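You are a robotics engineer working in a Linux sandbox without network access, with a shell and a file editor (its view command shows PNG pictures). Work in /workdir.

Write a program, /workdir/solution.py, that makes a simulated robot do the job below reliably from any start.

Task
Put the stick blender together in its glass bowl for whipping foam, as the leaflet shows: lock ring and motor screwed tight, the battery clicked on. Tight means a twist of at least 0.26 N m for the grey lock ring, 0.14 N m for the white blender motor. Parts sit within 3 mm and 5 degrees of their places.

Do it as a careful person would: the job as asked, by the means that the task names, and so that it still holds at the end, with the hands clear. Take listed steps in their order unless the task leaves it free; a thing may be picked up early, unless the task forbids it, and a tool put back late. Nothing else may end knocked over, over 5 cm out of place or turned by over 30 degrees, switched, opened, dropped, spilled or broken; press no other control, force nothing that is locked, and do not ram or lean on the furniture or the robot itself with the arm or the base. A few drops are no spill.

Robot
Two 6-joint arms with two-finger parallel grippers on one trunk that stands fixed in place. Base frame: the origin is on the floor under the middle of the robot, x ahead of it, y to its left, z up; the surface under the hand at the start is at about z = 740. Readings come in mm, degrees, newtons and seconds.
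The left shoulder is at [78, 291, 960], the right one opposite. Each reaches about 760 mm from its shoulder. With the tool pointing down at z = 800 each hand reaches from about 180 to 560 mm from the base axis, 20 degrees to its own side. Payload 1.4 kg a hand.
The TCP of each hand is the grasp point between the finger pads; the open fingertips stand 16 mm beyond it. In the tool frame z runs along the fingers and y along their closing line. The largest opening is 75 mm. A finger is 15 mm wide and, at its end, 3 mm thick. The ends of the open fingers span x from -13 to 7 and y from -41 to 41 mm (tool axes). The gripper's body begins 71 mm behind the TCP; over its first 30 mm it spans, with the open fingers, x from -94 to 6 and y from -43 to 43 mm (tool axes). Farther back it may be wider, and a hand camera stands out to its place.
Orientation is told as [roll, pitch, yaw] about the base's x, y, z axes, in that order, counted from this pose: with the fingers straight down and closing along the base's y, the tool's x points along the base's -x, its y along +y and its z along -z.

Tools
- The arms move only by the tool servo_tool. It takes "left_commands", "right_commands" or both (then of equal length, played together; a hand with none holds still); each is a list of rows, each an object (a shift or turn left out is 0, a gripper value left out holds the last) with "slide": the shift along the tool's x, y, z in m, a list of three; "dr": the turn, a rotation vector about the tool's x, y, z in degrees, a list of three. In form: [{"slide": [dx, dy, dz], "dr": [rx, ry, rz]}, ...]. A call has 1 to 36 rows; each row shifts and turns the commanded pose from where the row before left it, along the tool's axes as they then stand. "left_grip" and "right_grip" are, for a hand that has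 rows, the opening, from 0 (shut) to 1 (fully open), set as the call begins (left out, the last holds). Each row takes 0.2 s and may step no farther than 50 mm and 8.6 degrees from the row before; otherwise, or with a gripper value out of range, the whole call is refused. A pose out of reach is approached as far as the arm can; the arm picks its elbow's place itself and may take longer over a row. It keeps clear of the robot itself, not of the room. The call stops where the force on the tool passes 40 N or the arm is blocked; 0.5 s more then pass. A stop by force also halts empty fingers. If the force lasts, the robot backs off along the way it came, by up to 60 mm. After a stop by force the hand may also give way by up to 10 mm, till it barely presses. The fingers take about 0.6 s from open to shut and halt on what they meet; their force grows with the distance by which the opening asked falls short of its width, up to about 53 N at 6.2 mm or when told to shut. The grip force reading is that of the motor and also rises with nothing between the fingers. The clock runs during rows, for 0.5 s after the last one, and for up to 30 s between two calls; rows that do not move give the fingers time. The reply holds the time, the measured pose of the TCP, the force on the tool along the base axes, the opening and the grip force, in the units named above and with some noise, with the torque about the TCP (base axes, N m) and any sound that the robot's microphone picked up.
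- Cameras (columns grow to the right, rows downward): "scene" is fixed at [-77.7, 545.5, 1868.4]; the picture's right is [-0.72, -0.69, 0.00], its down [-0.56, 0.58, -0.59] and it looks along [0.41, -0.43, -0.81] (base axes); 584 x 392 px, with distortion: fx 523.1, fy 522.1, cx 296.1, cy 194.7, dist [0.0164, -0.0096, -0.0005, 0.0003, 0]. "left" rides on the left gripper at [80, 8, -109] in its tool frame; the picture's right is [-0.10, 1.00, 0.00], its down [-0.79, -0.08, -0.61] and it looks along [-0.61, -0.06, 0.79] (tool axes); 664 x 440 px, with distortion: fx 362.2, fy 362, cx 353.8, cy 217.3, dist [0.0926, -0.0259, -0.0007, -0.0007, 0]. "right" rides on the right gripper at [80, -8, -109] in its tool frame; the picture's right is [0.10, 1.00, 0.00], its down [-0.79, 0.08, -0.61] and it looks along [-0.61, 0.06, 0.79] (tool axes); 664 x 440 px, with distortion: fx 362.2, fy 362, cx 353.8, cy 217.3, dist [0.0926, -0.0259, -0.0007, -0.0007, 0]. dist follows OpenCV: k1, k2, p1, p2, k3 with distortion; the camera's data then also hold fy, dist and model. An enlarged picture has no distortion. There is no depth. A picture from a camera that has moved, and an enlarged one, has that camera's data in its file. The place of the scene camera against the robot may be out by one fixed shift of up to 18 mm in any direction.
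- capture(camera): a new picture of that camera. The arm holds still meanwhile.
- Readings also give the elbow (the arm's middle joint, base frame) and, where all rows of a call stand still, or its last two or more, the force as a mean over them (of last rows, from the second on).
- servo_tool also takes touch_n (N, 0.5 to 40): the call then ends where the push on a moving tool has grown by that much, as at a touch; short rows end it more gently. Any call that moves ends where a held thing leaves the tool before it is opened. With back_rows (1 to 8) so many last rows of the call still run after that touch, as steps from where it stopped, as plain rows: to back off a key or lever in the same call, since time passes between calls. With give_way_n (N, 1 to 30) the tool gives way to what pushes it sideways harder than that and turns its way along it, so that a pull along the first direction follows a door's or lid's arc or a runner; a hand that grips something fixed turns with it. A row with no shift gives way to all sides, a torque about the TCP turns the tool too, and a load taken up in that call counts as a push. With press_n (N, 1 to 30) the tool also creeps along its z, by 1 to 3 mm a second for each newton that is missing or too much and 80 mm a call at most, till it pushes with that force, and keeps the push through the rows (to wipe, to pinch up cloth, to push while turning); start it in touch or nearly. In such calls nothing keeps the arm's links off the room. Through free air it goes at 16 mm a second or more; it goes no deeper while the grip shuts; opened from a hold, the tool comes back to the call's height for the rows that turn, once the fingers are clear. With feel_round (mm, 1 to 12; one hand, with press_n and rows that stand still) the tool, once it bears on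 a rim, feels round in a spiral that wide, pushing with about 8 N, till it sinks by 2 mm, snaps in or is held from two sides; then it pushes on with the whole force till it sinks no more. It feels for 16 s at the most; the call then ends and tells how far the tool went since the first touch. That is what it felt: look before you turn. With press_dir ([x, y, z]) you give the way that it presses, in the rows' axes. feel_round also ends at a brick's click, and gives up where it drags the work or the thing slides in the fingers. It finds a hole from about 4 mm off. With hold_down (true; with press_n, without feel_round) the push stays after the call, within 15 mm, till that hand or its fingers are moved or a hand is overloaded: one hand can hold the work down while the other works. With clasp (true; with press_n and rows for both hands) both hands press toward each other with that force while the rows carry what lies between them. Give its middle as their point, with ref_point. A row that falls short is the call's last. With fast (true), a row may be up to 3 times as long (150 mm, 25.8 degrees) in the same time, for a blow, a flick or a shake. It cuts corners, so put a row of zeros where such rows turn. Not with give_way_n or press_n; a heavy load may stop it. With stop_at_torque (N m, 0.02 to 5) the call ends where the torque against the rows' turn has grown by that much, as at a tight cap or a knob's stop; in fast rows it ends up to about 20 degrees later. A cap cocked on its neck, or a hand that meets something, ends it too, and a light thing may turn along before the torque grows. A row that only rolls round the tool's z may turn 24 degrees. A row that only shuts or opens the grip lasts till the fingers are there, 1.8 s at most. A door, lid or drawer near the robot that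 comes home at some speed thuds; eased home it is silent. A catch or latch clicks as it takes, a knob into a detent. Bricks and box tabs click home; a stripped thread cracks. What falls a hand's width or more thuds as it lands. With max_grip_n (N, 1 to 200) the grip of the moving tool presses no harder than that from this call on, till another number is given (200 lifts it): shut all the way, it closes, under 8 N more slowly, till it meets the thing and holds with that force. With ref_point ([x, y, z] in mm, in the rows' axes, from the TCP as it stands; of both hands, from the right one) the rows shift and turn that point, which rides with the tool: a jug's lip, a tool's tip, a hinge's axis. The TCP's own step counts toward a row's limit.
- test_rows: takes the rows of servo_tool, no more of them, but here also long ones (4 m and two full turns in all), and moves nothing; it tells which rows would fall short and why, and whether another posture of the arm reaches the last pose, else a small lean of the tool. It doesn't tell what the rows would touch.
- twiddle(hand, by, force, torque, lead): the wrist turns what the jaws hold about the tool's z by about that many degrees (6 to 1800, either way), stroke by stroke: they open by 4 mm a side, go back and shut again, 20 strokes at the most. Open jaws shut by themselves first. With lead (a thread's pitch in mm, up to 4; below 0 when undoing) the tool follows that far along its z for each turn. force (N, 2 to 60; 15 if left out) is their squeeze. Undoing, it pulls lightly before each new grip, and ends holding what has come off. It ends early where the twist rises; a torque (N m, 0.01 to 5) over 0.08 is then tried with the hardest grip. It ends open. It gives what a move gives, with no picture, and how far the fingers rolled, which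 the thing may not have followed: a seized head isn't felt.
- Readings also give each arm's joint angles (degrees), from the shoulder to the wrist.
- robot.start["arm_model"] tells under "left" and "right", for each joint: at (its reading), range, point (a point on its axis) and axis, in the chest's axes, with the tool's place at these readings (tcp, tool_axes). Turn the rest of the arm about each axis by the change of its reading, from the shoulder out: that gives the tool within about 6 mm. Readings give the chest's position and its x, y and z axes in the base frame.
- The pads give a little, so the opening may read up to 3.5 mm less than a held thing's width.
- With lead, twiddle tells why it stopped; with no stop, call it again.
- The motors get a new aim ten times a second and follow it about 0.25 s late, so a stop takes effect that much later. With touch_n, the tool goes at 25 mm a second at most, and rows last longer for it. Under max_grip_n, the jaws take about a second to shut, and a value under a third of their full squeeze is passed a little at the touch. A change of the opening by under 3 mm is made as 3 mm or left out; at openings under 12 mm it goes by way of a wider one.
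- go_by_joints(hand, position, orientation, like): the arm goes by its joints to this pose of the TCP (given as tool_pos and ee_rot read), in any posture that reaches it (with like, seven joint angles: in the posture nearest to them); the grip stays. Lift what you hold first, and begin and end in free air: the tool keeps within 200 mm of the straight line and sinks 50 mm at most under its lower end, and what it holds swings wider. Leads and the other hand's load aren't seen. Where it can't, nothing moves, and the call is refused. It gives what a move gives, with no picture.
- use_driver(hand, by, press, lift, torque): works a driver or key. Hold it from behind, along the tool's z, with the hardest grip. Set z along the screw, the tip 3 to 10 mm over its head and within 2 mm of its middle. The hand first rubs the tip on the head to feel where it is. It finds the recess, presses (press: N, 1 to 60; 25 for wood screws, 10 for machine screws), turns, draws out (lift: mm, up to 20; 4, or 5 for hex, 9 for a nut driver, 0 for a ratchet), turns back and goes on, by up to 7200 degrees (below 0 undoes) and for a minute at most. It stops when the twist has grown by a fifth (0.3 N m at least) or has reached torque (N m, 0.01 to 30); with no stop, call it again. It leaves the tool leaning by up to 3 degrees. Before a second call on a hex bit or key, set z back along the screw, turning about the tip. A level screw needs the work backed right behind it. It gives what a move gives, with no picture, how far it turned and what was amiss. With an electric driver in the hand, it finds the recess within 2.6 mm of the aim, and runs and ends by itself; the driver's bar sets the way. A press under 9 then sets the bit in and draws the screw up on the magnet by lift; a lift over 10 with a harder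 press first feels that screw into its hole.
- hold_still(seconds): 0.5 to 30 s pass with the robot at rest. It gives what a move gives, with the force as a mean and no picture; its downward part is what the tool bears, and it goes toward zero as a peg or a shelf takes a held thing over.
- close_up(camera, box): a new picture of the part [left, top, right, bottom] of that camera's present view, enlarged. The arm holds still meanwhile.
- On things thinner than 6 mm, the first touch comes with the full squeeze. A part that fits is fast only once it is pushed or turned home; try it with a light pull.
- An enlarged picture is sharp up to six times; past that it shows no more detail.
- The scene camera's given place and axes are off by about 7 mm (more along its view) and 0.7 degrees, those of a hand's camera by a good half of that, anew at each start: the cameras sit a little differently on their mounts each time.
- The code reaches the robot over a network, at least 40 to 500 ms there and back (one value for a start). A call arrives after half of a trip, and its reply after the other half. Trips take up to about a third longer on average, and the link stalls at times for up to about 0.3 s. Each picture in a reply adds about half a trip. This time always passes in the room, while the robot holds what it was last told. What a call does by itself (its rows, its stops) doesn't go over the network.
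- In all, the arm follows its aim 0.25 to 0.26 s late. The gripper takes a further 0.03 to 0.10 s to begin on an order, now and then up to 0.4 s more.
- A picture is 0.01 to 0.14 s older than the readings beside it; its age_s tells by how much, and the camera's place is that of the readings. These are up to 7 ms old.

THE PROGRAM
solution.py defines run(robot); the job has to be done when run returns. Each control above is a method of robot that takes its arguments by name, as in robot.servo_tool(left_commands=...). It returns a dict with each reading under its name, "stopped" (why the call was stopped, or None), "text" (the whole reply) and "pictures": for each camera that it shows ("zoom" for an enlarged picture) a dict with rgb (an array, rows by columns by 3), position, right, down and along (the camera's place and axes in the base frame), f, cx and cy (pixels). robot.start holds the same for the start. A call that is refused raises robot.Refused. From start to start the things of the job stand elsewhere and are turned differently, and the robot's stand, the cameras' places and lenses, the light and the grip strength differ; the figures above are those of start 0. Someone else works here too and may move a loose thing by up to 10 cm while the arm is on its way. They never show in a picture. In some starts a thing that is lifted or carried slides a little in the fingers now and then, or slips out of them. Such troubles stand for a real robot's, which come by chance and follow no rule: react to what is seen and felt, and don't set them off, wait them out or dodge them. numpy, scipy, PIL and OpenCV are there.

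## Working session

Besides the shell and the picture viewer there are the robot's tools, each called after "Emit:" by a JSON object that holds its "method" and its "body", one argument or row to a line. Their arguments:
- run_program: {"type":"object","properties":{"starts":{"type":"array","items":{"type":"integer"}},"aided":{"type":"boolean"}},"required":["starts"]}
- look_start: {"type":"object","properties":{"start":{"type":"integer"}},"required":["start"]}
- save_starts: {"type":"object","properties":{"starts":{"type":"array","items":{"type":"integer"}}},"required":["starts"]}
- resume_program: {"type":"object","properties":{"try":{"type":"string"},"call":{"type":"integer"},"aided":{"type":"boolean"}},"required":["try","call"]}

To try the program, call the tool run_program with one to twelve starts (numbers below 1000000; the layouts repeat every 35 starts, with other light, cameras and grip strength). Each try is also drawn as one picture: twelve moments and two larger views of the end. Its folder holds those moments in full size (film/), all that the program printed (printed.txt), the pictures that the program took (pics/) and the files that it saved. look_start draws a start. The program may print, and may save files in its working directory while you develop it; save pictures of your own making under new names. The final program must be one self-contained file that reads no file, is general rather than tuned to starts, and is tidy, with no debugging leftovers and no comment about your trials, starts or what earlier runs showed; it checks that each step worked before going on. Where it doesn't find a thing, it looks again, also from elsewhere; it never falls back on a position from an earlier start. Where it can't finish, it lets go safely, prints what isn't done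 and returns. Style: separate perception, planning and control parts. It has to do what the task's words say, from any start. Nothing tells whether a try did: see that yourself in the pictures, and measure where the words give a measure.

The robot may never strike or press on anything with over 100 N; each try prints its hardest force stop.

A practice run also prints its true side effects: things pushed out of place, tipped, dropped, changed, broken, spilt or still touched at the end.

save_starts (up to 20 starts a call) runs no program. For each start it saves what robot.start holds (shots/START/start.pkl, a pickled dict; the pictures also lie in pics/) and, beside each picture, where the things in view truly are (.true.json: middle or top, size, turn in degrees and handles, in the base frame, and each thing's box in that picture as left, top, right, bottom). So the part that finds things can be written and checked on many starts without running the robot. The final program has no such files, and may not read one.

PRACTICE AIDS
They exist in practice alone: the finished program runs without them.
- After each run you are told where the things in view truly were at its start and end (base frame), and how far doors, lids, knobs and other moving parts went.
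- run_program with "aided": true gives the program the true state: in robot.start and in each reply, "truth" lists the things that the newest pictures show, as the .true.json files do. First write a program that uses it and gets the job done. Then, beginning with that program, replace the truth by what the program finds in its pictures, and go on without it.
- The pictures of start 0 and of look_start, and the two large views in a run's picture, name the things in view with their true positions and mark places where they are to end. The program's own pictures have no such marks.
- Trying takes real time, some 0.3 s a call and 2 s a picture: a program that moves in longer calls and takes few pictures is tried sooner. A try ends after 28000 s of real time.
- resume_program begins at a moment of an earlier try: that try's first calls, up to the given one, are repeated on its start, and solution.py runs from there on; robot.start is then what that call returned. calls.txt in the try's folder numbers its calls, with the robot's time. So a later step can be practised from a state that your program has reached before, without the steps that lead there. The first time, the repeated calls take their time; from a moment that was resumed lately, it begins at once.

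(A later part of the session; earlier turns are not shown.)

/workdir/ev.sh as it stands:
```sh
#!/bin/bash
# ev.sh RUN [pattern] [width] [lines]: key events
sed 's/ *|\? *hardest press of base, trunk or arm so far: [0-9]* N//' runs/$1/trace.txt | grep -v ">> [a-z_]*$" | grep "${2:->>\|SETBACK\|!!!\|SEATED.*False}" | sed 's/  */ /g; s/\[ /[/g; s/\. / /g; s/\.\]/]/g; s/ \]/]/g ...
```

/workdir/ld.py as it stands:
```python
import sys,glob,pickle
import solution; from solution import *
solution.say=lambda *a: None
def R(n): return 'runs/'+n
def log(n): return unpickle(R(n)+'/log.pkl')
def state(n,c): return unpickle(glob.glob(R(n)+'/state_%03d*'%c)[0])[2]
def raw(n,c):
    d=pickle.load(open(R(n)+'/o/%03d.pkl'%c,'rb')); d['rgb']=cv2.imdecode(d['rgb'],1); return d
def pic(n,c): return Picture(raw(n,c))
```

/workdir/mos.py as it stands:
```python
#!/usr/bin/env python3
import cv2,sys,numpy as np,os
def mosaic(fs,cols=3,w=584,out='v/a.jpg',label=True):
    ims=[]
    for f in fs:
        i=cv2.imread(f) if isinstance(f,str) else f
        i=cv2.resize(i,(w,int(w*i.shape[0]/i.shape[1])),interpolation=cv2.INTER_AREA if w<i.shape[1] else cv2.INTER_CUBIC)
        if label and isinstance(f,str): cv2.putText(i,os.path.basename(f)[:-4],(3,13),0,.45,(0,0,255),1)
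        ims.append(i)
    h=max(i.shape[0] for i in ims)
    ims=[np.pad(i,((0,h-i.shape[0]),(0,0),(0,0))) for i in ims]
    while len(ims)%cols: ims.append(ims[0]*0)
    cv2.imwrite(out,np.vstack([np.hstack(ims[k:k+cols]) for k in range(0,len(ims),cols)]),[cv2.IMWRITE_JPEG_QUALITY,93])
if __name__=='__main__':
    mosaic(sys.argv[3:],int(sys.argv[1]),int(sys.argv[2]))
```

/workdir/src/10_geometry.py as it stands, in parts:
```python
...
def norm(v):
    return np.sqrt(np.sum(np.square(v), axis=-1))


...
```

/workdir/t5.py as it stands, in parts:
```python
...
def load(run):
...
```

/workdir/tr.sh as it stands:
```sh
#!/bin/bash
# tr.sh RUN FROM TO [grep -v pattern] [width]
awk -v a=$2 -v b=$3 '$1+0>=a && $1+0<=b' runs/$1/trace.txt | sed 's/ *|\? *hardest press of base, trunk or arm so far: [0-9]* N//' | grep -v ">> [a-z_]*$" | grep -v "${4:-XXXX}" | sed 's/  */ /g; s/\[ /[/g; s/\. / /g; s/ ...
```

Emit:
{"method": "run_program", "body": {
  "starts": [55,58,62,63,64,65,66,67,68,69,70,71],
  "aided": true
}}

```text
start 55: the program ran to its end; ended at 1168 s after 489 calls; force stops 0; side effects: none; picture: runs/032_start55/film.png
truly, at the start (base frame, mm): bowl stand middle [722.0, -23.0, 756.0], turned 90.0 degrees; small glass bowl middle [684.0, 147.0, 784.0], turned -91.0 degrees; white blender foot middle [404.0, -14.0, 763.0], turned 66.0 degrees; clear splash lid middle [678.0, -243.0, 762.0], turned -91.0 degrees; teal shaft bush middle [484.0, 124.0, 754.0], turned -146.0 degrees; black drive coupling middle [492.0, -277.0, 760.0], turned -27.0 degrees; grey lock ring middle [512.0, 308.0, 750.0], turned -4.0 degrees; white blender motor middle [515.0, -131.0, 772.0], turned -55.0 degrees; teal battery pack middle [504.0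, -206.0, 769.0], turned 168.0 degrees; green parts board middle [636.0, -47.0, 744.0], turned -91.0 degrees
truly, at the end (base frame, mm): bowl stand middle [295.0, -41.0, 748.0], turned 139.0 degrees; small glass bowl middle [294.0, -41.0, 785.0], turned 137.0 degrees; white blender foot middle [294.0, -42.0, 819.0], turned -165.0 degrees; clear splash lid middle [294.0, -42.0, 828.0], turned -128.0 degrees; teal shaft bush middle [294.0, -42.0, 837.0], turned 96.0 degrees; grey lock ring middle [294.0, -42.0, 840.0], turned -103.0 degrees; white blender motor middle [294.0, -42.0, 925.0], turned -118.0 degrees; teal battery pack middle [294.0, -42.0, 992.0], turned 167.0 degrees
psta 77; mbow 108; mfoo 136; mlid 168; mbus 209; mrin 247; srin 334 0.37@14; mcou 361; mmot 394; smot 446 0.23@26; mbat 481;

start 58: the program ran to its end; ended at 1349 s after 572 calls; force stops 0; side effects: none; picture: runs/032_start58/film.png
truly, at the start (base frame, mm): bowl stand middle [619.0, -77.0, 756.0], turned 170.0 degrees; small glass bowl middle [625.0, 115.0, 784.0], turned -90.0 degrees; white blender foot middle [356.0, -96.0, 763.0], turned -95.0 degrees; clear splash lid middle [625.0, -275.0, 762.0], turned -90.0 degrees; teal shaft bush middle [456.0, 102.0, 757.0], turned -20.0 degrees; black drive coupling middle [453.0, -319.0, 760.0], turned 114.0 degrees; grey lock ring middle [363.0, 204.0, 750.0], turned -22.0 degrees; white blender motor middle [490.0, -175.0, 802.0], turned -90.0 degrees; teal battery pack middle [461.0, -256.0, 769.0], turned -148.0 degrees; green parts board middle [580.0, -80.0, 744.0], turned -90.0 degrees
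truly, at the end (base frame, mm): bowl stand middle [295.0, -38.0, 748.0], turned 100.0 degrees; small glass bowl middle [295.0, -39.0, 785.0], turned -168.0 degrees; white blender foot middle [295.0, -41.0, 819.0], turned -97.0 degrees; clear splash lid middle [295.0, -41.0, 828.0], turned -133.0 degrees; grey lock ring middle [295.0, -41.0, 840.0], turned -176.0 degrees; white blender motor middle [295.0, -41.0, 925.0], turned -130.0 degrees; teal battery pack middle [295.0, -41.0, 992.0], turned -88.0 degrees; teal t-shirt middle [561.0, 493.0, 772.0], its own corners (two of the hem, then the upper outer ends) [[565.0, 414.0, 741.0], [557.0, 486.0, 741.0], [659.0, 543.0, 741.0], [484.0, 438.0, 741.0]], the middle of its top edge [583.0, 577.0, 745.0], 20% lying open
[51 foot slipped out of hand] psta 90; mbow 124; mfoo 175; mlid 213; [226 right hand has no clear way] [226 right hand has no clear way] [226 right hand has no clear way] [226 right hand has no clear way] mbus 257; mrin 314; srin 409 0.43@14; mcou 435; mmot 470; smot 529 0.25@26; mbat 564;

start 62: the program ran to its end; ended at 2309 s after 735 calls; force stops 1, the hardest at 40 N; side effects: none; picture: runs/032_start62/film.png
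truly, at the start (base frame, mm): bowl stand middle [577.0, -41.0, 756.0], turned -112.0 degrees; small glass bowl middle [577.0, 153.0, 784.0], turned -93.0 degrees; white blender foot middle [303.0, -49.0, 763.0], turned -96.0 degrees; clear splash lid middle [559.0, -237.0, 762.0], turned -93.0 degrees; teal shaft bush middle [434.0, 139.0, 757.0], turned -93.0 degrees; black drive coupling middle [443.0, -259.0, 760.0], turned -39.0 degrees; grey lock ring middle [445.0, 266.0, 758.0], turned -176.0 degrees; white blender motor middle [369.0, 73.0, 770.0], turned 167.0 degrees; teal battery pack middle [418.0, -211.0, 769.0], turned -93.0 degrees; green parts board middle [523.0, -40.0, 744.0], turned -93.0 degrees
truly, at the end (base frame, mm): small glass bowl middle [282.0, -60.0, 785.0], turned -160.0 degrees; white blender foot middle [282.0, -61.0, 819.0], turned 64.0 degrees; clear splash lid middle [282.0, -61.0, 828.0], turned -178.0 degrees; teal shaft bush middle [282.0, -61.0, 837.0], turned 80.0 degrees; black drive coupling middle [282.0, -61.0, 885.0], turned 22.0 degrees; grey lock ring middle [282.0, -61.0, 840.0], turned -26.0 degrees; white blender motor middle [352.0, 4.0, 768.0], turned 26.0 degrees; teal battery pack middle [418.0, -211.0, 769.0], turned -93.0 degrees; teal t-shirt middle [510.0, 543.0, 772.0], its own corners (two of the hem, then the upper outer ends) [[515.0, 464.0, 741.0], [507.0, 536.0, 741.0], [609.0, 593.0, 741.0], [434.0, 488.0, 741.0]], the middle of its top edge [533.0, 627.0, 745.0], 20% lying open
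[80 right hand was stopped] [84 stand slipped out of hand] psta 123; mbow 155; mfoo 196; mlid 231; [245 right hand has no clear way] mbus 275; mrin 314; srin 402 0.48@13; mcou 431; [435 motor is not where it was] [459 no hand can get at motor] [479 no hand can get at motor] [543 no hand can get at motor] [607 no hand can get at motor] [671 no hand can get at motor] [735 no hand can get at motor] GAVE UP no hand can get at the motor
Not done: mount the motor, screw the motor, mount the battery

start 63: the program ran to its end; ended at 1246 s after 518 calls; force stops 0; side effects: none; picture: runs/032_start63/film.png
truly, at the start (base frame, mm): bowl stand middle [528.0, -6.0, 756.0], turned -93.0 degrees; small glass bowl middle [578.0, 187.0, 784.0], turned -93.0 degrees; white blender foot middle [385.0, -23.0, 814.0], turned -14.0 degrees; clear splash lid middle [559.0, -202.0, 762.0], turned -93.0 degrees; teal shaft bush middle [428.0, 198.0, 757.0], turned 122.0 degrees; black drive coupling middle [436.0, -234.0, 760.0], turned -180.0 degrees; grey lock ring middle [442.0, 316.0, 755.0], turned 51.0 degrees; white blender motor middle [409.0, 80.0, 772.0], turned -51.0 degrees; teal battery pack middle [418.0, -176.0, 769.0], turned -93.0 degrees; green parts board middle [523.0, -5.0, 744.0], turned -93.0 degrees; teal t-shirt middle [510.0, 543.0, 772.0], its own corners (two of the hem, then the upper outer ends) [[515.0, 464.0, 741.0], [507.0, 536.0, 741.0], [609.0, 593.0, 741.0], [434.0, 488.0, 741.0]], the middle of its top edge [533.0, 627.0, 745.0], 20% lying open
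truly, at the end (base frame, mm): small glass bowl middle [296.0, -39.0, 785.0], turned -164.0 degrees; white blender foot middle [297.0, -40.0, 819.0], turned -120.0 degrees; clear splash lid middle [297.0, -40.0, 828.0], turned 1.0 degrees; grey lock ring middle [297.0, -40.0, 840.0], turned -160.0 degrees; white blender motor middle [297.0, -40.0, 925.0], turned 170.0 degrees; teal battery pack middle [297.0, -40.0, 992.0], turned -113.0 degrees; teal t-shirt middle [510.0, 543.0, 772.0], its own corners (two of the hem, then the upper outer ends) [[515.0, 464.0, 741.0], [507.0, 536.0, 741.0], [609.0, 593.0, 741.0], [434.0, 488.0, 741.0]], the middle of its top edge [533.0, 627.0, 745.0], 20% lying open
psta 76; [105 bowl does not sit right] mbow 118; mfoo 155; mlid 187; mbus 226; mrin 268; srin 358 0.40@13; mcou 388; mmot 422; smot 476 0.33@25; mbat 510;

start 64: the program ran to its end; ended at 1161 s after 516 calls; force stops 0; side effects: none; picture: runs/032_start64/film.png
truly, at the start (base frame, mm): bowl stand middle [605.0, -125.0, 756.0], turned -85.0 degrees; small glass bowl middle [575.0, 65.0, 784.0], turned -90.0 degrees; white blender foot middle [388.0, -50.0, 814.0], turned 176.0 degrees; clear splash lid middle [575.0, -325.0, 762.0], turned -90.0 degrees; teal shaft bush middle [450.0, 51.0, 757.0], turned -90.0 degrees; black drive coupling middle [361.0, -292.0, 748.0], turned -80.0 degrees; grey lock ring middle [384.0, 174.0, 755.0], turned -35.0 degrees; white blender motor middle [386.0, -186.0, 772.0], turned -90.0 degrees; teal battery pack middle [432.0, -445.0, 766.0], turned 148.0 degrees; green parts board middle [530.0, -130.0, 744.0], turned -90.0 degrees; teal t-shirt middle [511.0, 443.0, 772.0], its own corners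 (two of the hem, then the upper outer ends) [[515.0, 364.0, 741.0], [507.0, 436.0, 741.0], [609.0, 492.0, 741.0], [434.0, 388.0, 741.0]], the middle of its top edge [534.0, 527.0, 745.0], 20% lying open
truly, at the end (base frame, mm): bowl stand middle [296.0, -42.0, 748.0], turned 36.0 degrees; small glass bowl middle [296.0, -43.0, 785.0], turned -164.0 degrees; white blender foot middle [297.0, -44.0, 819.0], turned 169.0 degrees; clear splash lid middle [297.0, -43.0, 828.0], turned 175.0 degrees; grey lock ring middle [297.0, -43.0, 840.0], turned -113.0 degrees; white blender motor middle [297.0, -44.0, 925.0], turned -171.0 degrees; teal battery pack middle [297.0, -44.0, 992.0], turned -72.0 degrees; teal t-shirt middle [511.0, 443.0, 772.0], its own corners (two of the hem, then the upper outer ends) [[515.0, 364.0, 741.0], [507.0, 436.0, 741.0], [609.0, 492.0, 741.0], [434.0, 388.0, 741.0]], the middle of its top edge [534.0, 527.0, 745.0], 20% lying open
psta 77; mbow 104; mfoo 147; mlid 180; mbus 220; mrin 264; srin 352 0.49@13; mcou 382; mmot 420; smot 472 0.33@25; mbat 508;

start 65: the program ran to its end; ended at 1399 s after 606 calls; force stops 0; side effects: none; picture: runs/032_start65/film.png
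truly, at the start (base frame, mm): bowl stand middle [614.0, 25.0, 756.0], turned -158.0 degrees; small glass bowl middle [625.0, 215.0, 784.0], turned -90.0 degrees; white blender foot middle [398.0, 81.0, 806.0], turned 111.0 degrees; clear splash lid middle [625.0, -175.0, 762.0], turned -90.0 degrees; teal shaft bush middle [447.0, 197.0, 757.0], turned 74.0 degrees; black drive coupling middle [415.0, -158.0, 748.0], turned 75.0 degrees; grey lock ring middle [375.0, 359.0, 750.0], turned 112.0 degrees; white blender motor middle [465.0, -73.0, 772.0], turned -109.0 degrees; teal battery pack middle [468.0, -291.0, 767.0], turned -56.0 degrees; green parts board middle [580.0, 20.0, 744.0], turned -90.0 degrees
truly, at the end (base frame, mm): bowl stand middle [292.0, -40.0, 748.0], turned -82.0 degrees; small glass bowl middle [292.0, -39.0, 785.0], turned 167.0 degrees; white blender foot middle [292.0, -38.0, 819.0], turned 0.0 degrees; clear splash lid middle [292.0, -38.0, 828.0], turned -124.0 degrees; grey lock ring middle [292.0, -38.0, 840.0], turned -116.0 degrees; white blender motor middle [292.0, -38.0, 925.0], turned 167.0 degrees; teal battery pack middle [293.0, -38.0, 992.0], turned 83.0 degrees; teal t-shirt middle [560.0, 593.0, 772.0], its own corners (two of the hem, then the upper outer ends) [[565.0, 514.0, 741.0], [557.0, 586.0, 741.0], [659.0, 643.0, 741.0], [484.0, 538.0, 741.0]], the middle of its top edge [583.0, 677.0, 745.0], 20% lying open
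[42 stand is not where it was] [64 stand is not where it was] psta 149; mbow 176; mfoo 212; mlid 246; mbus 293; mrin 333; srin 422 0.37@11; mcou 470; mmot 501; smot 566 0.22@25; mbat 599;

start 66: the program ran to its end; ended at 1264 s after 528 calls; force stops 0; side effects: none; picture: runs/032_start66/film.png
truly, at the start (base frame, mm): bowl stand middle [633.0, -65.0, 756.0], turned 166.0 degrees; small glass bowl middle [623.0, 129.0, 784.0], turned -89.0 degrees; white blender foot middle [466.0, 2.0, 814.0], turned 82.0 degrees; clear splash lid middle [631.0, -261.0, 762.0], turned -89.0 degrees; teal shaft bush middle [481.0, 105.0, 757.0], turned -89.0 degrees; black drive coupling middle [524.0, -144.0, 760.0], turned 79.0 degrees; grey lock ring middle [408.0, 172.0, 754.0], turned -79.0 degrees; white blender motor middle [400.0, -128.0, 764.0], turned -143.0 degrees; teal battery pack middle [489.0, -244.0, 769.0], turned -89.0 degrees; teal t-shirt middle [561.0, 493.0, 772.0], its own corners (two of the hem, then the upper outer ends) [[565.0, 414.0, 741.0], [557.0, 486.0, 741.0], [659.0, 542.0, 741.0], [484.0, 438.0, 741.0]], the middle of its top edge [584.0, 577.0, 745.0], 20% lying open
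truly, at the end (base frame, mm): bowl stand middle [263.0, -8.0, 748.0], turned -157.0 degrees; small glass bowl middle [263.0, -8.0, 785.0], turned -167.0 degrees; white blender foot middle [264.0, -9.0, 819.0], turned 41.0 degrees; clear splash lid middle [264.0, -9.0, 828.0], turned -52.0 degrees; teal shaft bush middle [264.0, -8.0, 837.0], turned 121.0 degrees; grey lock ring middle [264.0, -9.0, 840.0], turned 164.0 degrees; white blender motor middle [264.0, -9.0, 925.0], turned -149.0 degrees; teal battery pack middle [264.0, -8.0, 992.0], turned -50.0 degrees; teal t-shirt middle [561.0, 493.0, 772.0], its own corners (two of the hem, then the upper outer ends) [[565.0, 414.0, 741.0], [557.0, 486.0, 741.0], [659.0, 542.0, 741.0], [484.0, 438.0, 741.0]], the middle of its top edge [584.0, 577.0, 745.0], 20% lying open
psta 57; mbow 82; mfoo 111; [144 lid does not sit right] mlid 180; [184 bush is not where it was] mbus 244; mrin 281; srin 371 0.43@14; mcou 398; mmot 431; smot 484 0.28@26; mbat 520;

start 67: the program ran to its end; ended at 1032 s after 515 calls; force stops 1, the hardest at 40 N; side effects: none; picture: runs/032_start67/film.png
truly, at the start (base frame, mm): bowl stand middle [532.0, -120.0, 756.0], turned -89.0 degrees; small glass bowl middle [581.0, 59.0, 784.0], turned 6.0 degrees; white blender foot middle [400.0, -141.0, 814.0], turned 117.0 degrees; clear splash lid middle [575.0, -314.0, 762.0], turned -89.0 degrees; teal shaft bush middle [427.0, 53.0, 757.0], turned -89.0 degrees; black drive coupling middle [445.0, -346.0, 760.0], turned 148.0 degrees; grey lock ring middle [395.0, 150.0, 758.0], turned -152.0 degrees; white blender motor middle [439.0, -217.0, 802.0], turned -89.0 degrees; teal battery pack middle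 [387.0, -347.0, 769.0], turned 174.0 degrees; green parts board middle [527.0, -120.0, 744.0], turned -89.0 degrees; teal t-shirt middle [511.0, 443.0, 772.0], its own corners (two of the hem, then the upper outer ends) [[515.0, 364.0, 741.0], [507.0, 436.0, 741.0], [609.0, 492.0, 741.0], [434.0, 388.0, 741.0]], the middle of its top edge [534.0, 527.0, 745.0], 20% lying open
truly, at the end (base frame, mm): small glass bowl middle [285.0, -37.0, 785.0], turned -64.0 degrees; white blender foot middle [286.0, -38.0, 819.0], turned 74.0 degrees; clear splash lid middle [286.0, -38.0, 828.0], turned 112.0 degrees; grey lock ring middle [286.0, -38.0, 840.0], turned -169.0 degrees; white blender motor middle [286.0, -38.0, 925.0], turned 161.0 degrees; teal battery pack middle [286.0, -37.0, 992.0], turned -137.0 degrees; teal t-shirt middle [511.0, 443.0, 772.0], its own corners (two of the hem, then the upper outer ends) [[515.0, 364.0, 741.0], [507.0, 436.0, 741.0], [609.0, 492.0, 741.0], [434.0, 388.0, 741.0]], the middle of its top edge [534.0, 527.0, 745.0], 20% lying open
[55 right hand was stopped] psta 60; mbow 96; mfoo 127; mlid 163; mbus 210; mrin 254; srin 348 0.53@16; mcou 379; mmot 414; smot 469 0.32@26; mbat 507;

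start 68: the program ran to its end; ended at 1274 s after 544 calls; force stops 0; side effects: none; picture: runs/032_start68/film.png
truly, at the start (base frame, mm): bowl stand middle [547.0, -116.0, 756.0], turned 33.0 degrees; small glass bowl middle [596.0, 73.0, 784.0], turned -89.0 degrees; white blender foot middle [393.0, -130.0, 814.0], turned -20.0 degrees; clear splash lid middle [573.0, -328.0, 762.0], turned -91.0 degrees; teal shaft bush middle [438.0, 44.0, 757.0], turned -91.0 degrees; black drive coupling middle [461.0, -423.0, 760.0], turned 156.0 degrees; grey lock ring middle [434.0, 259.0, 750.0], turned 174.0 degrees; white blender motor middle [394.0, -235.0, 772.0], turned -54.0 degrees; teal battery pack middle [396.0, -324.0, 769.0], turned 134.0 degrees; green parts board middle [531.0, -133.0, 744.0], turned -91.0 degrees
truly, at the end (base frame, mm): bowl stand middle [282.0, -23.0, 748.0], turned 94.0 degrees; small glass bowl middle [282.0, -24.0, 785.0], turned -173.0 degrees; white blender foot middle [284.0, -25.0, 819.0], turned -19.0 degrees; clear splash lid middle [283.0, -25.0, 828.0], turned -48.0 degrees; grey lock ring middle [283.0, -25.0, 840.0], turned 72.0 degrees; white blender motor middle [284.0, -25.0, 925.0], turned -170.0 degrees; teal battery pack middle [284.0, -25.0, 992.0], turned 144.0 degrees; teal t-shirt middle [511.0, 443.0, 772.0], its own corners (two of the hem, then the upper outer ends) [[515.0, 364.0, 741.0], [507.0, 436.0, 741.0], [609.0, 492.0, 741.0], [434.0, 388.0, 741.0]], the middle of its top edge [534.0, 527.0, 745.0], 20% lying open
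psta 58; mbow 93; mfoo 121; [135 lid slipped out of hand] [161 lid is not where it was] mlid 217; mbus 264; [277 right hand has no clear way] mrin 303; srin 387 0.45@15; mcou 412; mmot 446; smot 500 0.26@24; mbat 536;

start 69: the program ran to its end; ended at 983 s after 484 calls; force stops 0; side effects: none; picture: runs/032_start69/film.png
truly, at the start (base frame, mm): bowl stand middle [616.0, 72.0, 756.0], turned -91.0 degrees; small glass bowl middle [628.0, 259.0, 784.0], turned -91.0 degrees; white blender foot middle [492.0, 160.0, 814.0], turned -91.0 degrees; clear splash lid middle [624.0, -131.0, 762.0], turned -91.0 degrees; teal shaft bush middle [440.0, 238.0, 757.0], turned -64.0 degrees; black drive coupling middle [501.0, -196.0, 760.0], turned -30.0 degrees; grey lock ring middle [468.0, 345.0, 758.0], turned 165.0 degrees; white blender motor middle [478.0, 82.0, 772.0], turned -40.0 degrees; teal battery pack middle [424.0, -178.0, 767.0], turned -97.0 degrees; green parts board middle [581.0, 64.0, 744.0], turned -91.0 degrees
truly, at the end (base frame, mm): bowl stand middle [293.0, -36.0, 748.0], turned -164.0 degrees; small glass bowl middle [293.0, -37.0, 785.0], turned 165.0 degrees; white blender foot middle [292.0, -38.0, 819.0], turned 151.0 degrees; clear splash lid middle [293.0, -38.0, 828.0], turned -155.0 degrees; grey lock ring middle [293.0, -38.0, 840.0], turned 26.0 degrees; white blender motor middle [292.0, -38.0, 925.0], turned 12.0 degrees; teal battery pack middle [292.0, -38.0, 992.0], turned -46.0 degrees
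psta 57; mbow 82; mfoo 109; mlid 143; mbus 184; mrin 232; srin 322 0.43@12; mcou 352; mmot 385; smot 438 0.25@26; mbat 476;

start 70: the program ran to its end; ended at 2047 s after 1050 calls; force stops 0; side effects: none; picture: runs/032_start70/film.png
truly, at the start (base frame, mm): bowl stand middle [609.0, 24.0, 756.0], turned -51.0 degrees; small glass bowl middle [630.0, 211.0, 784.0], turned -89.0 degrees; white blender foot middle [370.0, -59.0, 806.0], turned -40.0 degrees; clear splash lid middle [635.0, -179.0, 762.0], turned -89.0 degrees; teal shaft bush middle [489.0, 189.0, 757.0], turned -89.0 degrees; black drive coupling middle [424.0, -188.0, 748.0], turned 88.0 degrees; grey lock ring middle [478.0, 296.0, 758.0], turned -32.0 degrees; white blender motor middle [466.0, -79.0, 772.0], turned 107.0 degrees; teal battery pack middle [493.0, -161.0, 769.0], turned -89.0 degrees; green parts board middle [588.0, 15.0, 744.0], turned -89.0 degrees
truly, at the end (base frame, mm): bowl stand middle [295.0, -38.0, 748.0], turned 10.0 degrees; small glass bowl middle [296.0, -38.0, 785.0], turned -178.0 degrees; white blender foot middle [297.0, -38.0, 819.0], turned 163.0 degrees; clear splash lid middle [296.0, -38.0, 828.0], turned -133.0 degrees; grey lock ring middle [296.0, -38.0, 840.0], turned 128.0 degrees; white blender motor middle [297.0, -38.0, 925.0], turned 10.0 degrees; teal battery pack middle [295.0, -40.0, 1000.0], turned 64.0 degrees; teal t-shirt middle [560.0, 593.0, 772.0], its own corners (two of the hem, then the upper outer ends) [[565.0, 514.0, 741.0], [557.0, 586.0, 741.0], [659.0, 643.0, 741.0], [484.0, 538.0, 741.0]], the middle of its top edge [583.0, 677.0, 745.0], 20% lying open
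psta 81; mbow 108; mfoo 136; mlid 175; mbus 218; mrin 257; srin 347 0.47@14; mcou 375; mmot 414; smot 464 0.27@24; [476 battery slipped out of hand] [658 battery does not snap on] [669 right hand was stopped] [722 battery does not sit right] [766 battery does not sit right] [913 battery does not sit right] [1042 battery does not sit right] GAVE UP the battery does not sit right
Not done: mount the battery

start 71: the program ran to its end; ended at 1171 s after 559 calls; force stops 0; side effects: none; picture: runs/032_start71/film.png
truly, at the start (base frame, mm): bowl stand middle [585.0, -80.0, 756.0], turned -90.0 degrees; small glass bowl middle [631.0, 93.0, 784.0], turned 8.0 degrees; white blender foot middle [333.0, -143.0, 806.0], turned 84.0 degrees; clear splash lid middle [625.0, -275.0, 762.0], turned -90.0 degrees; teal shaft bush middle [465.0, 89.0, 757.0], turned -153.0 degrees; black drive coupling middle [495.0, -399.0, 748.0], turned 3.0 degrees; grey lock ring middle [431.0, 192.0, 757.0], turned -7.0 degrees; white blender motor middle [377.0, -87.0, 764.0], turned -176.0 degrees; teal battery pack middle [498.0, -281.0, 769.0], turned 94.0 degrees; teal t-shirt middle [561.0, 493.0, 772.0], its own corners (two of the hem, then the upper outer ends) [[565.0, 414.0, 741.0], [557.0, 486.0, 741.0], [659.0, 543.0, 741.0], [484.0, 438.0, 741.0]], the middle of its top edge [583.0, 577.0, 745.0], 20% lying open; green parts board middle [580.0, -80.0, 744.0], turned -90.0 degrees
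truly, at the end (base frame, mm): small glass bowl middle [267.0, 4.0, 785.0], turned -95.0 degrees; clear splash lid middle [267.0, 3.0, 828.0], turned -36.0 degrees; grey lock ring middle [267.0, 3.0, 840.0], turned -148.0 degrees; white blender motor middle [266.0, 3.0, 925.0], turned -136.0 degrees; teal battery pack middle [267.0, 3.0, 993.0], turned 83.0 degrees; teal t-shirt middle [561.0, 493.0, 772.0], its own corners (two of the hem, then the upper outer ends) [[565.0, 414.0, 741.0], [557.0, 486.0, 741.0], [659.0, 543.0, 741.0], [484.0, 438.0, 741.0]], the middle of its top edge [583.0, 577.0, 745.0], 20% lying open
psta 78; mbow 106; mfoo 148; [153 lid is not where it was] mlid 209; mbus 254; [267 right hand has no clear way] mrin 294; srin 382 0.46@15; mcou 418; mmot 456; smot 513 0.29@25; mbat 552;
```

```bash
cd /workdir; ./tr.sh 032_start62 74 84 XXX 150; echo; ./tr.sh 032_start67 48 57 XXX 150; echo; ./tr.sh 032_start70 472 512 'peck\|travel' 140
```

```text
74 see r stand ok 0.36,0.62*,0.61 /0.68 moved [0.8 0.7 0.4] 6.6 err [0 0.5 -1.3] tilt 8.4/8
75 r reach.move 3 [319 -93 782] miss [3.7 8.7 10 3.2 0.2 1.1] F [4 -1 19] Mz -0.01 w 16.8
76 r settle.peck 4 [316 -96 777] miss [0.2 5.6 4.8 1.5 0.9 1.2] F [7 -1 31] Mz 0.19 w 16.6
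77 r settle.peck 4 [315 -97 776] miss [0 5.2 4.4 1.5 0.3 1.1] F [11 6 36] Mz 0.27 w 16.6
78 r settle.peck 4 [316 -97 776] miss [0.5 4.7 4.2 1.3 0.5 0.9] F [7 2 35] Mz 0.37 w 16.6
79 r settle.peck 4 [316 -97 776] miss [0.4 4.8 4.1 1.3 0.4 0.7] F [7 1 34] Mz 0.20 w 16.6
80 >> servo_tool stopped in row 3 (right hand): the force on the tool passed its limit at 40 N (the readings are from after the stop); the commanded p
80 SETBACK the right hand was stopped
80 r set_down.move 3 [321 -94 779] miss [0 0 0 0 0 0] F [3 0 12] Mz -0.07 w 16.6
80 STEP recover
82 r carry_over.travel 33 [265 -372 801] miss [-5.8 -0.7 2.4 -0.6 1.3 -0.2] F [-1 0 -4] Mz 0.01 w 14.3
83 see r stand FAIL 0.19,0.23,0.43 /0.68 moved [0 0 0] 0.0 err [-11 5.1 6.2] tilt 1.4/24
84 >> servo_tool stopped in row 3 (right hand): the held thing left the tool; the commanded pose is now the measured one
84 SETBACK the stand slipped out of the hand
84 r reach.move 3 [269 -369 774] miss [0 0 0 0 0 0] F [0 -1 1] Mz 0.01 w 0.0
84 STEP recover

48 see r stand ok 0.61,0.61,0.61 /0.71 moved [2.8 -0.5 0.1] 0.9 err [3.1 -0.5 2.9] tilt 1.0/1
49 r carry_over.travel 32 [323 -74 799] miss [5.7 4.9 -0.1 0.9 -1.5 0] F [-1 -1 -4] Mz 0.02 w 15.6
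50 see r stand ok 0.63,0.62,0.62 /0.72 moved [0 0.1 -0.1] 0.2 err [0.1 1 0.7] tilt 1.7/2
51 r reach.move 3 [321 -78 774] miss [3 1 1.7 0.4 -0.4 -0.1] F [-1 0 -4] Mz -0.02 w 15.6
52 r settle.peck 4 [317 -78 772] miss [-0.6 1.2 0 0.2 0.2 0.4] F [-1 -2 -5] Mz -0.01 w 15.6
53 r set_down.move 3 [317 -78 765] miss [-0.9 0.7 1.4 0.3 0.2 0] F [-1 -2 1] Mz -0.08 w 15.6
54 r set_down.move 4 [317 -78 764] miss [-1 0.7 0.2 0.1 0.1 0.2] F [0 -3 12] Mz -0.09 w 15.6
55 >> servo_tool stopped in row 1 (right hand): the force on the tool passed its limit at 40 N (the readings are from after the stop); the commanded p
55 SETBACK the right hand was stopped
55 r release.grip 1 [318 -79 764] miss [0 0 0 0 0 -0] F [0 -2 12] Mz -0.01 w 25.2
55 STEP recover
57 r withdraw.relax 1 [318 -79 767] miss [-0.1 -0.2 0.4 0 -0.1 -0] F [2 1 -0] Mz 0.00 w 25.5

472 r take.grip 1 [493 -161 779] miss [0.5 0.2 -0.8 -0.2 -0.3 -0.2] F [-1 0 2] Mz 0.03 w 45.9
473 r lift.move 3 [493 -160 792] miss [1.5 0.9 0.3 -0.1 -0.4 -0.2] F [0 0 -3] Mz -0.01 w 45.9
474 r lift.move 5 [486 -158 825] miss [0.9 0.4 1 -0.2 -0.2 0] F [3 2 -2] Mz 0.06 w 45.9
475 see r battery ok 0.78 /0.78 moved [-0.1 0 1.4] 0.2 err [1.4 1 -1.1] tilt 0.4/0
476 >> servo_tool heard: thud | stopped in row 8 (right hand): the held thing left the tool; the commanded pose is now the measured one
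476 SETBACK the battery slipped out of the hand
476 STEP recover
478 r withdraw.relax 1 [512 -148 936] miss [0.1 0 -0.3 0 0 -0] F [-2 -1 -2] Mz -0.02 w 0.0
479 r rise.move 6 [513 -148 981] miss [1.5 0.1 -0.1 0.1 -0.2 -0] F [-4 -3 -3] Mz -0.01 w 0.0
495 FIND battery 0.72 [505.7 -237 770] tilt 0 true [504.0, -237.0, 769.0] 180 4s
495 STEP mount_battery
495 plan battery right 16 24 merit 31.7 [12 43 91 34 -21 59] to [293.6 -41.1 975.2] 1.1s
497 see r battery ok 0.86 /1.00 moved [-0.2 -0.5 -0.8] 0.3 err [1.5 -0.5 0.2] tilt 0.1/180
498 r take.move 4 [501 -234 803] miss [-0.4 -0.7 -0.1 -0.1 -0.1 -0.5] F [-2 0 1] Mz -0.01 w 68.1
499 see r battery ok 0.87 /1.00 moved [0 -0.3 0] 0.0 err [1.7 -0.9 -1.4] tilt 0.0/180
500 r reach.move 1 [502 -235 795] miss [-0.9 -1.1 0 -0.4 0 0] F [0 1 2] Mz -0.01 w 68.1
501 r reach.move 3 [503 -237 780] miss [-1.2 -0.5 0.6 -0.5 -0.1 0.2] F [0 0 1] Mz -0.01 w 68.1
502 r take.grip 1 [504 -237 780] miss [0.2 -0.6 0.2 -0.3 0.2 0.4] F [-3 0 2] Mz -0.01 w 46.2
503 r lift.move 3 [506 -237 792] miss [1.9 -0.8 0.5 -0.3 -0.1 0.3] F [0 0 -2] Mz -0.04 w 46.2
504 r lift.move 5 [501 -231 824] miss [1.4 0 -0.1 0 -0.1 -0.1] F [1 0 -3] Mz 0.02 w 46.2
505 see r battery ok 0.84 /0.79 moved [-0.4 0.6 0.5] 0.0 err [1.4 1.7 0.9] tilt 0.4/180
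509 see l battery ok 0.69,0.72 /0.70 moved [0.8 0.2 -0.5] 1.8 err [1.5 0.6 0.7] tilt 1.8/180
509 see l motor ok 0.70,0.70 /0.59 moved [0.1 0.1 -0] 0.1 err [-0.2 0.1 -1] tilt 0.1/0
510 see r battery ok 0.89 /0.79 moved [0 0 -0] 0.7 err [0.9 -0.1 0.9] tilt 1.2/180
510 see r motor ok 0.65 /0.58 moved [0 0 -0] 0.2 err [-0.2 0 -1] tilt 0.1/0
511 r _pass_gate.move 4 [292 -43 1016] miss [-0.1 0.1 1.6 0 -0.4 0.2] F [0 1 -1] Mz 0.00 w 46.2
512 see l battery ok 0.76 /0.67 moved [-0.5 -0.2 -0] 0.1 err [0.3 -0.1 0.3] tilt 0.4/179
512 see l motor ok 0.57,0.57,0.57 /0.57 moved [0 0 0] 0.1 err [-0.2 0 -1] tilt 0.0/0
```

```bash
cd /workdir && python3 mos.py 3 440 runs/032_start70/o/{468,497,499}.jpg runs/032_start62/o/{074,083}.jpg runs/032_start62/film/$(ls runs/032_start62/film | tail -1) 2>&1 | tail -1; ls runs/032_start70/o | grep '^4[67].*jpg' | tr '\n' ' '; ./ev.sh 032_start62 'plan stand' 140 3;  ./ev.sh 032_start67 'plan stand' 140 3; ./tr.sh 032_start62 69 74
```

```text
460.jpg 463.jpg 466.jpg 468.jpg 475.jpg 57 plan stand right 10 0 merit 23.6 [23 71 40 68 -0 93] to [280 -60 739.4] 3.2s
102 plan stand right 10 0 merit 23.4 [4 26 128 26 -1 -86] to [280 -60 738.9] 3.2s
38 plan stand right 10 0 merit 23.4 [13 71 40 69 -0 23] to [285 -35 738.6] 4.1s
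69 r take.grip 1 [528 -59 772] miss [-0.2 0.6 -0.9 0 -0.5 0.4] F [0 0 2] Mz 0.18 w 16.6
70 r lift.move 3 [529 -60 788] miss [1.3 -1.2 3.1 -0.2 -0.7 0.3] F [5 3 -8] Mz 0.02 w 16.1
71 r lift.move 5 [529 -59 821] miss [1.5 0.4 3.1 -0.2 -1 0.3] F [-1 -1 -7] Mz 0.06 w 16.1
72 see r stand ok 0.64,0.63,0.63 /0.68 moved [0.7 -1.6 -0.3] 0.7 err [3.2 2.5 3.1] tilt 0.2/1
73 r carry_over.travel 32 [321 -99 805] miss [7.1 3.8 5.7 0.9 -1.6 0.4] F [-1 -2 6] Mz 0.00 w 16.3
74 see r stand ok 0.36,0.62*,0.61 /0.68 moved [0.8 0.7 0.4] 6.6 err [0 0.5 -1.3] tilt 8.4/8
```

View /workdir/v/a.jpg

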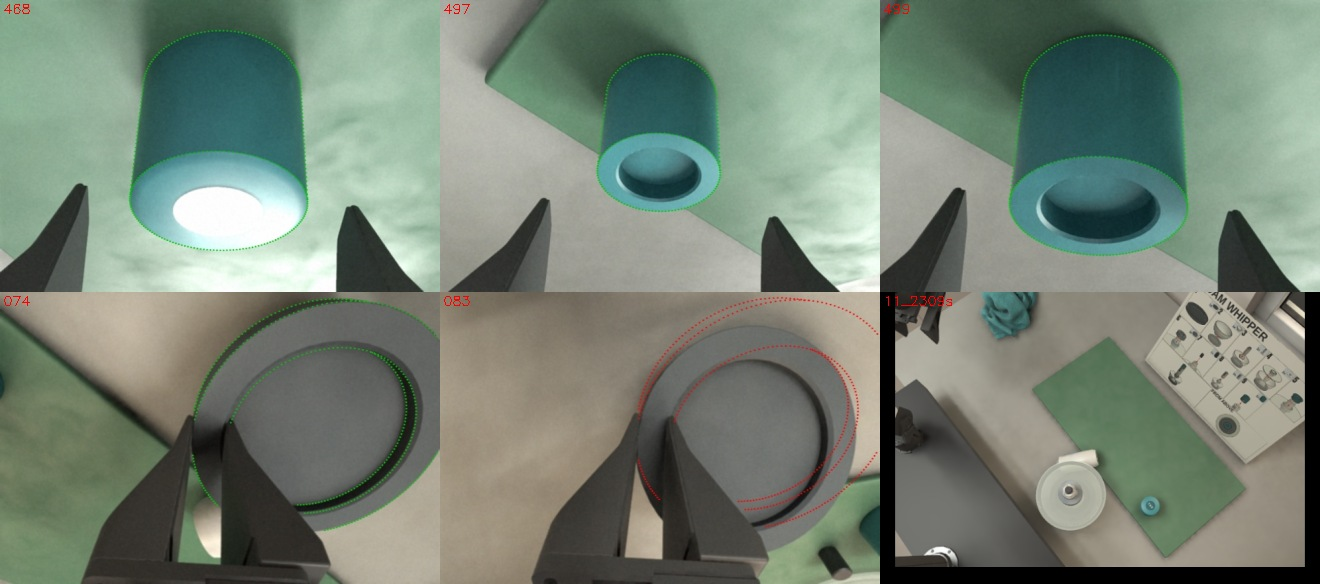

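```bash
cd /workdir && cat > where.py <<'EOF'
# where.py RUN NAME [FROM TO]: true places of a thing over time
from ld import *
last=None
for f in sorted(glob.glob(R(sys.argv[1])+'/o/*.pkl'),key=lambda f:int(f.split('/')[-1][:-4])):
    c=int(f.split('/')[-1][:-4])
    if len(sys.argv)>3 and not int(sys.argv[3])<=c<=int(sys.argv[4]): continue
    t=pickle.load(open(f,'rb'))['truth'].get(sys.argv[2])
    if t:
        if last is None or norm(np.array(t['centre'])-last['centre'])>3 or abs(t['tilt']-last['tilt'])>5: print('\n%d'%c,np.array(t['centre']).astype(int),t['tilt'],end=' '); last=t; n=0
        elif n<6: print(c,end=' '); n+=1
print()
EOF
python3 where.py 032_start62 motor 0 130; ./tr.sh 032_start62 38 68 'peck\|FIND\|reach' 130
```

```text
10 [369  73 770] 99 12 14 16 18 20 22 
48 [363  47 770] 98 
50 [347 -10 768] 97 57 61 63 72 
74 [348  -7 768] 97 
83 [350  -3 768] 97 91 93 97 99 101 104 
123 [351   2 768] 97 126 128 
38 r park.travel 14 [239 -420 1007] miss [0 0.3 -1.8 0 0.2 -0.2] F [0 1 -1] Mz 0.01 w 0.0
38 STEP place_stand
38 plan foot None 3.2s
38 plan foot left 62 -90 merit 23.2 [-53 48 86 42 6 -53] to [341.2 302.6 769.7] 2.3s
38 plan foot left 90 60 merit 29.5 [51 38 130 28 -33 -62] to [310 -340 739.4] 5.5s
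39 l take.travel 35 [301 -48 808] miss [-0.1 2.1 -0.9 0 -0.2 -0.1] F [-2 2 0] Mz -0.03 w 74.5
40 see l foot ok 0.61,0.61,0.61,0.61 /0.77 moved [-0.2 0.2 2.5] 0.4 err [2.9 -0.7 -0.7] tilt 96.7/97
41 l take.move 3 [303 -48 789] miss [0.8 1.9 -0.8 0.3 -0.3 0.2] F [-1 0 0] Mz -0.03 w 56.6
42 see l foot ok 0.63,0.63 /0.77 moved [0 0 0.2] 0.1 err [2.9 -0.7 -0.5] tilt 96.8/97
45 l take.grip 1 [304 -50 766] miss [1 0 0.1 0.2 -0.2 0.1] F [-1 2 2] Mz -0.01 w 32.7
46 l lift.move 3 [304 -49 777] miss [0.4 0.6 -1.4 0.1 -0.2 0.1] F [0 0 -3] Mz -0.02 w 32.7
47 l lift.move 5 [301 -50 811] miss [-0.2 -0.2 0.1 0.2 -0.1 0.2] F [0 0 -2] Mz -0.07 w 32.7
48 see l foot ok 0.58,0.58,0.59 /0.68 moved [-0.9 -0.2 1.3] 0.3 err [0.6 -2.2 1.6] tilt 96.9/96
49 l carry_over.travel 36 [307 360 800] miss [-2.1 -1.1 -1.1 -0.3 0.1 0.1] F [0 0 -0] Mz 0.04 w 32.7
50 see l foot ok 0.60,0.60,0.60 /0.68 moved [0 0.1 0.2] 0.2 err [-0.1 0.9 -0.6] tilt 96.9/97
53 l set_down.move 3 [312 362 766] miss [2.4 0.7 -0.2 -0.2 -0.2 0.1] F [0 0 -0] Mz 0.00 w 32.7
54 l set_down.move 4 [312 362 765] miss [2.4 0.5 -0.8 -0.3 -0.3 0.1] F [0 -2 5] Mz 0.00 w 32.7
55 l release.grip 1 [312 362 766] miss [2.6 0.6 -0.3 -0.1 -0.3 0.2] F [0 0 0] Mz 0.01 w 47.6
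56 l rise.move 8 [312 362 828] miss [2.6 0.9 1.8 -0.2 -0.7 0.2] F [0 -1 -2] Mz 0.00 w 47.6
57 see l foot ok 0.61,0.61,0.61,0.61 /0.71 moved [0.2 0 0.2] 0.6 err [0.6 1.4 -1.3] tilt 96.3/96
57 plan stand right 10 0 merit 23.6 [23 71 40 68 0 93] to [280 -60 739.4] 3.2s
58 l park.travel 17 [240 417 1008] miss [-0.1 -0.7 -1.5 0.1 -0.1 -0.3] F [0 0 -1] Mz -0.02 w 47.6
60 r take.travel 37 [531 -54 817] miss [3 3.3 -0.7 0.2 -0.8 0] F [-5 -2 0] Mz 0.04 w 75.0
61 see r stand ok 0.61,0.61,0.60,0.61 /0.85 moved [0.2 -0.9 1.9] 0.1 err [3.1 1.2 0.9] tilt 0.9/0
62 r take.move 3 [529 -58 796] miss [0.6 0.8 -0.6 -0.4 0.1 -0.3] F [0 1 1] Mz 0.00 w 38.0
63 see r stand ok 0.59,0.59 /0.83 moved [0 -0.2 0] 0.0 err [2.2 0.6 -1.3] tilt 0.1/0
```

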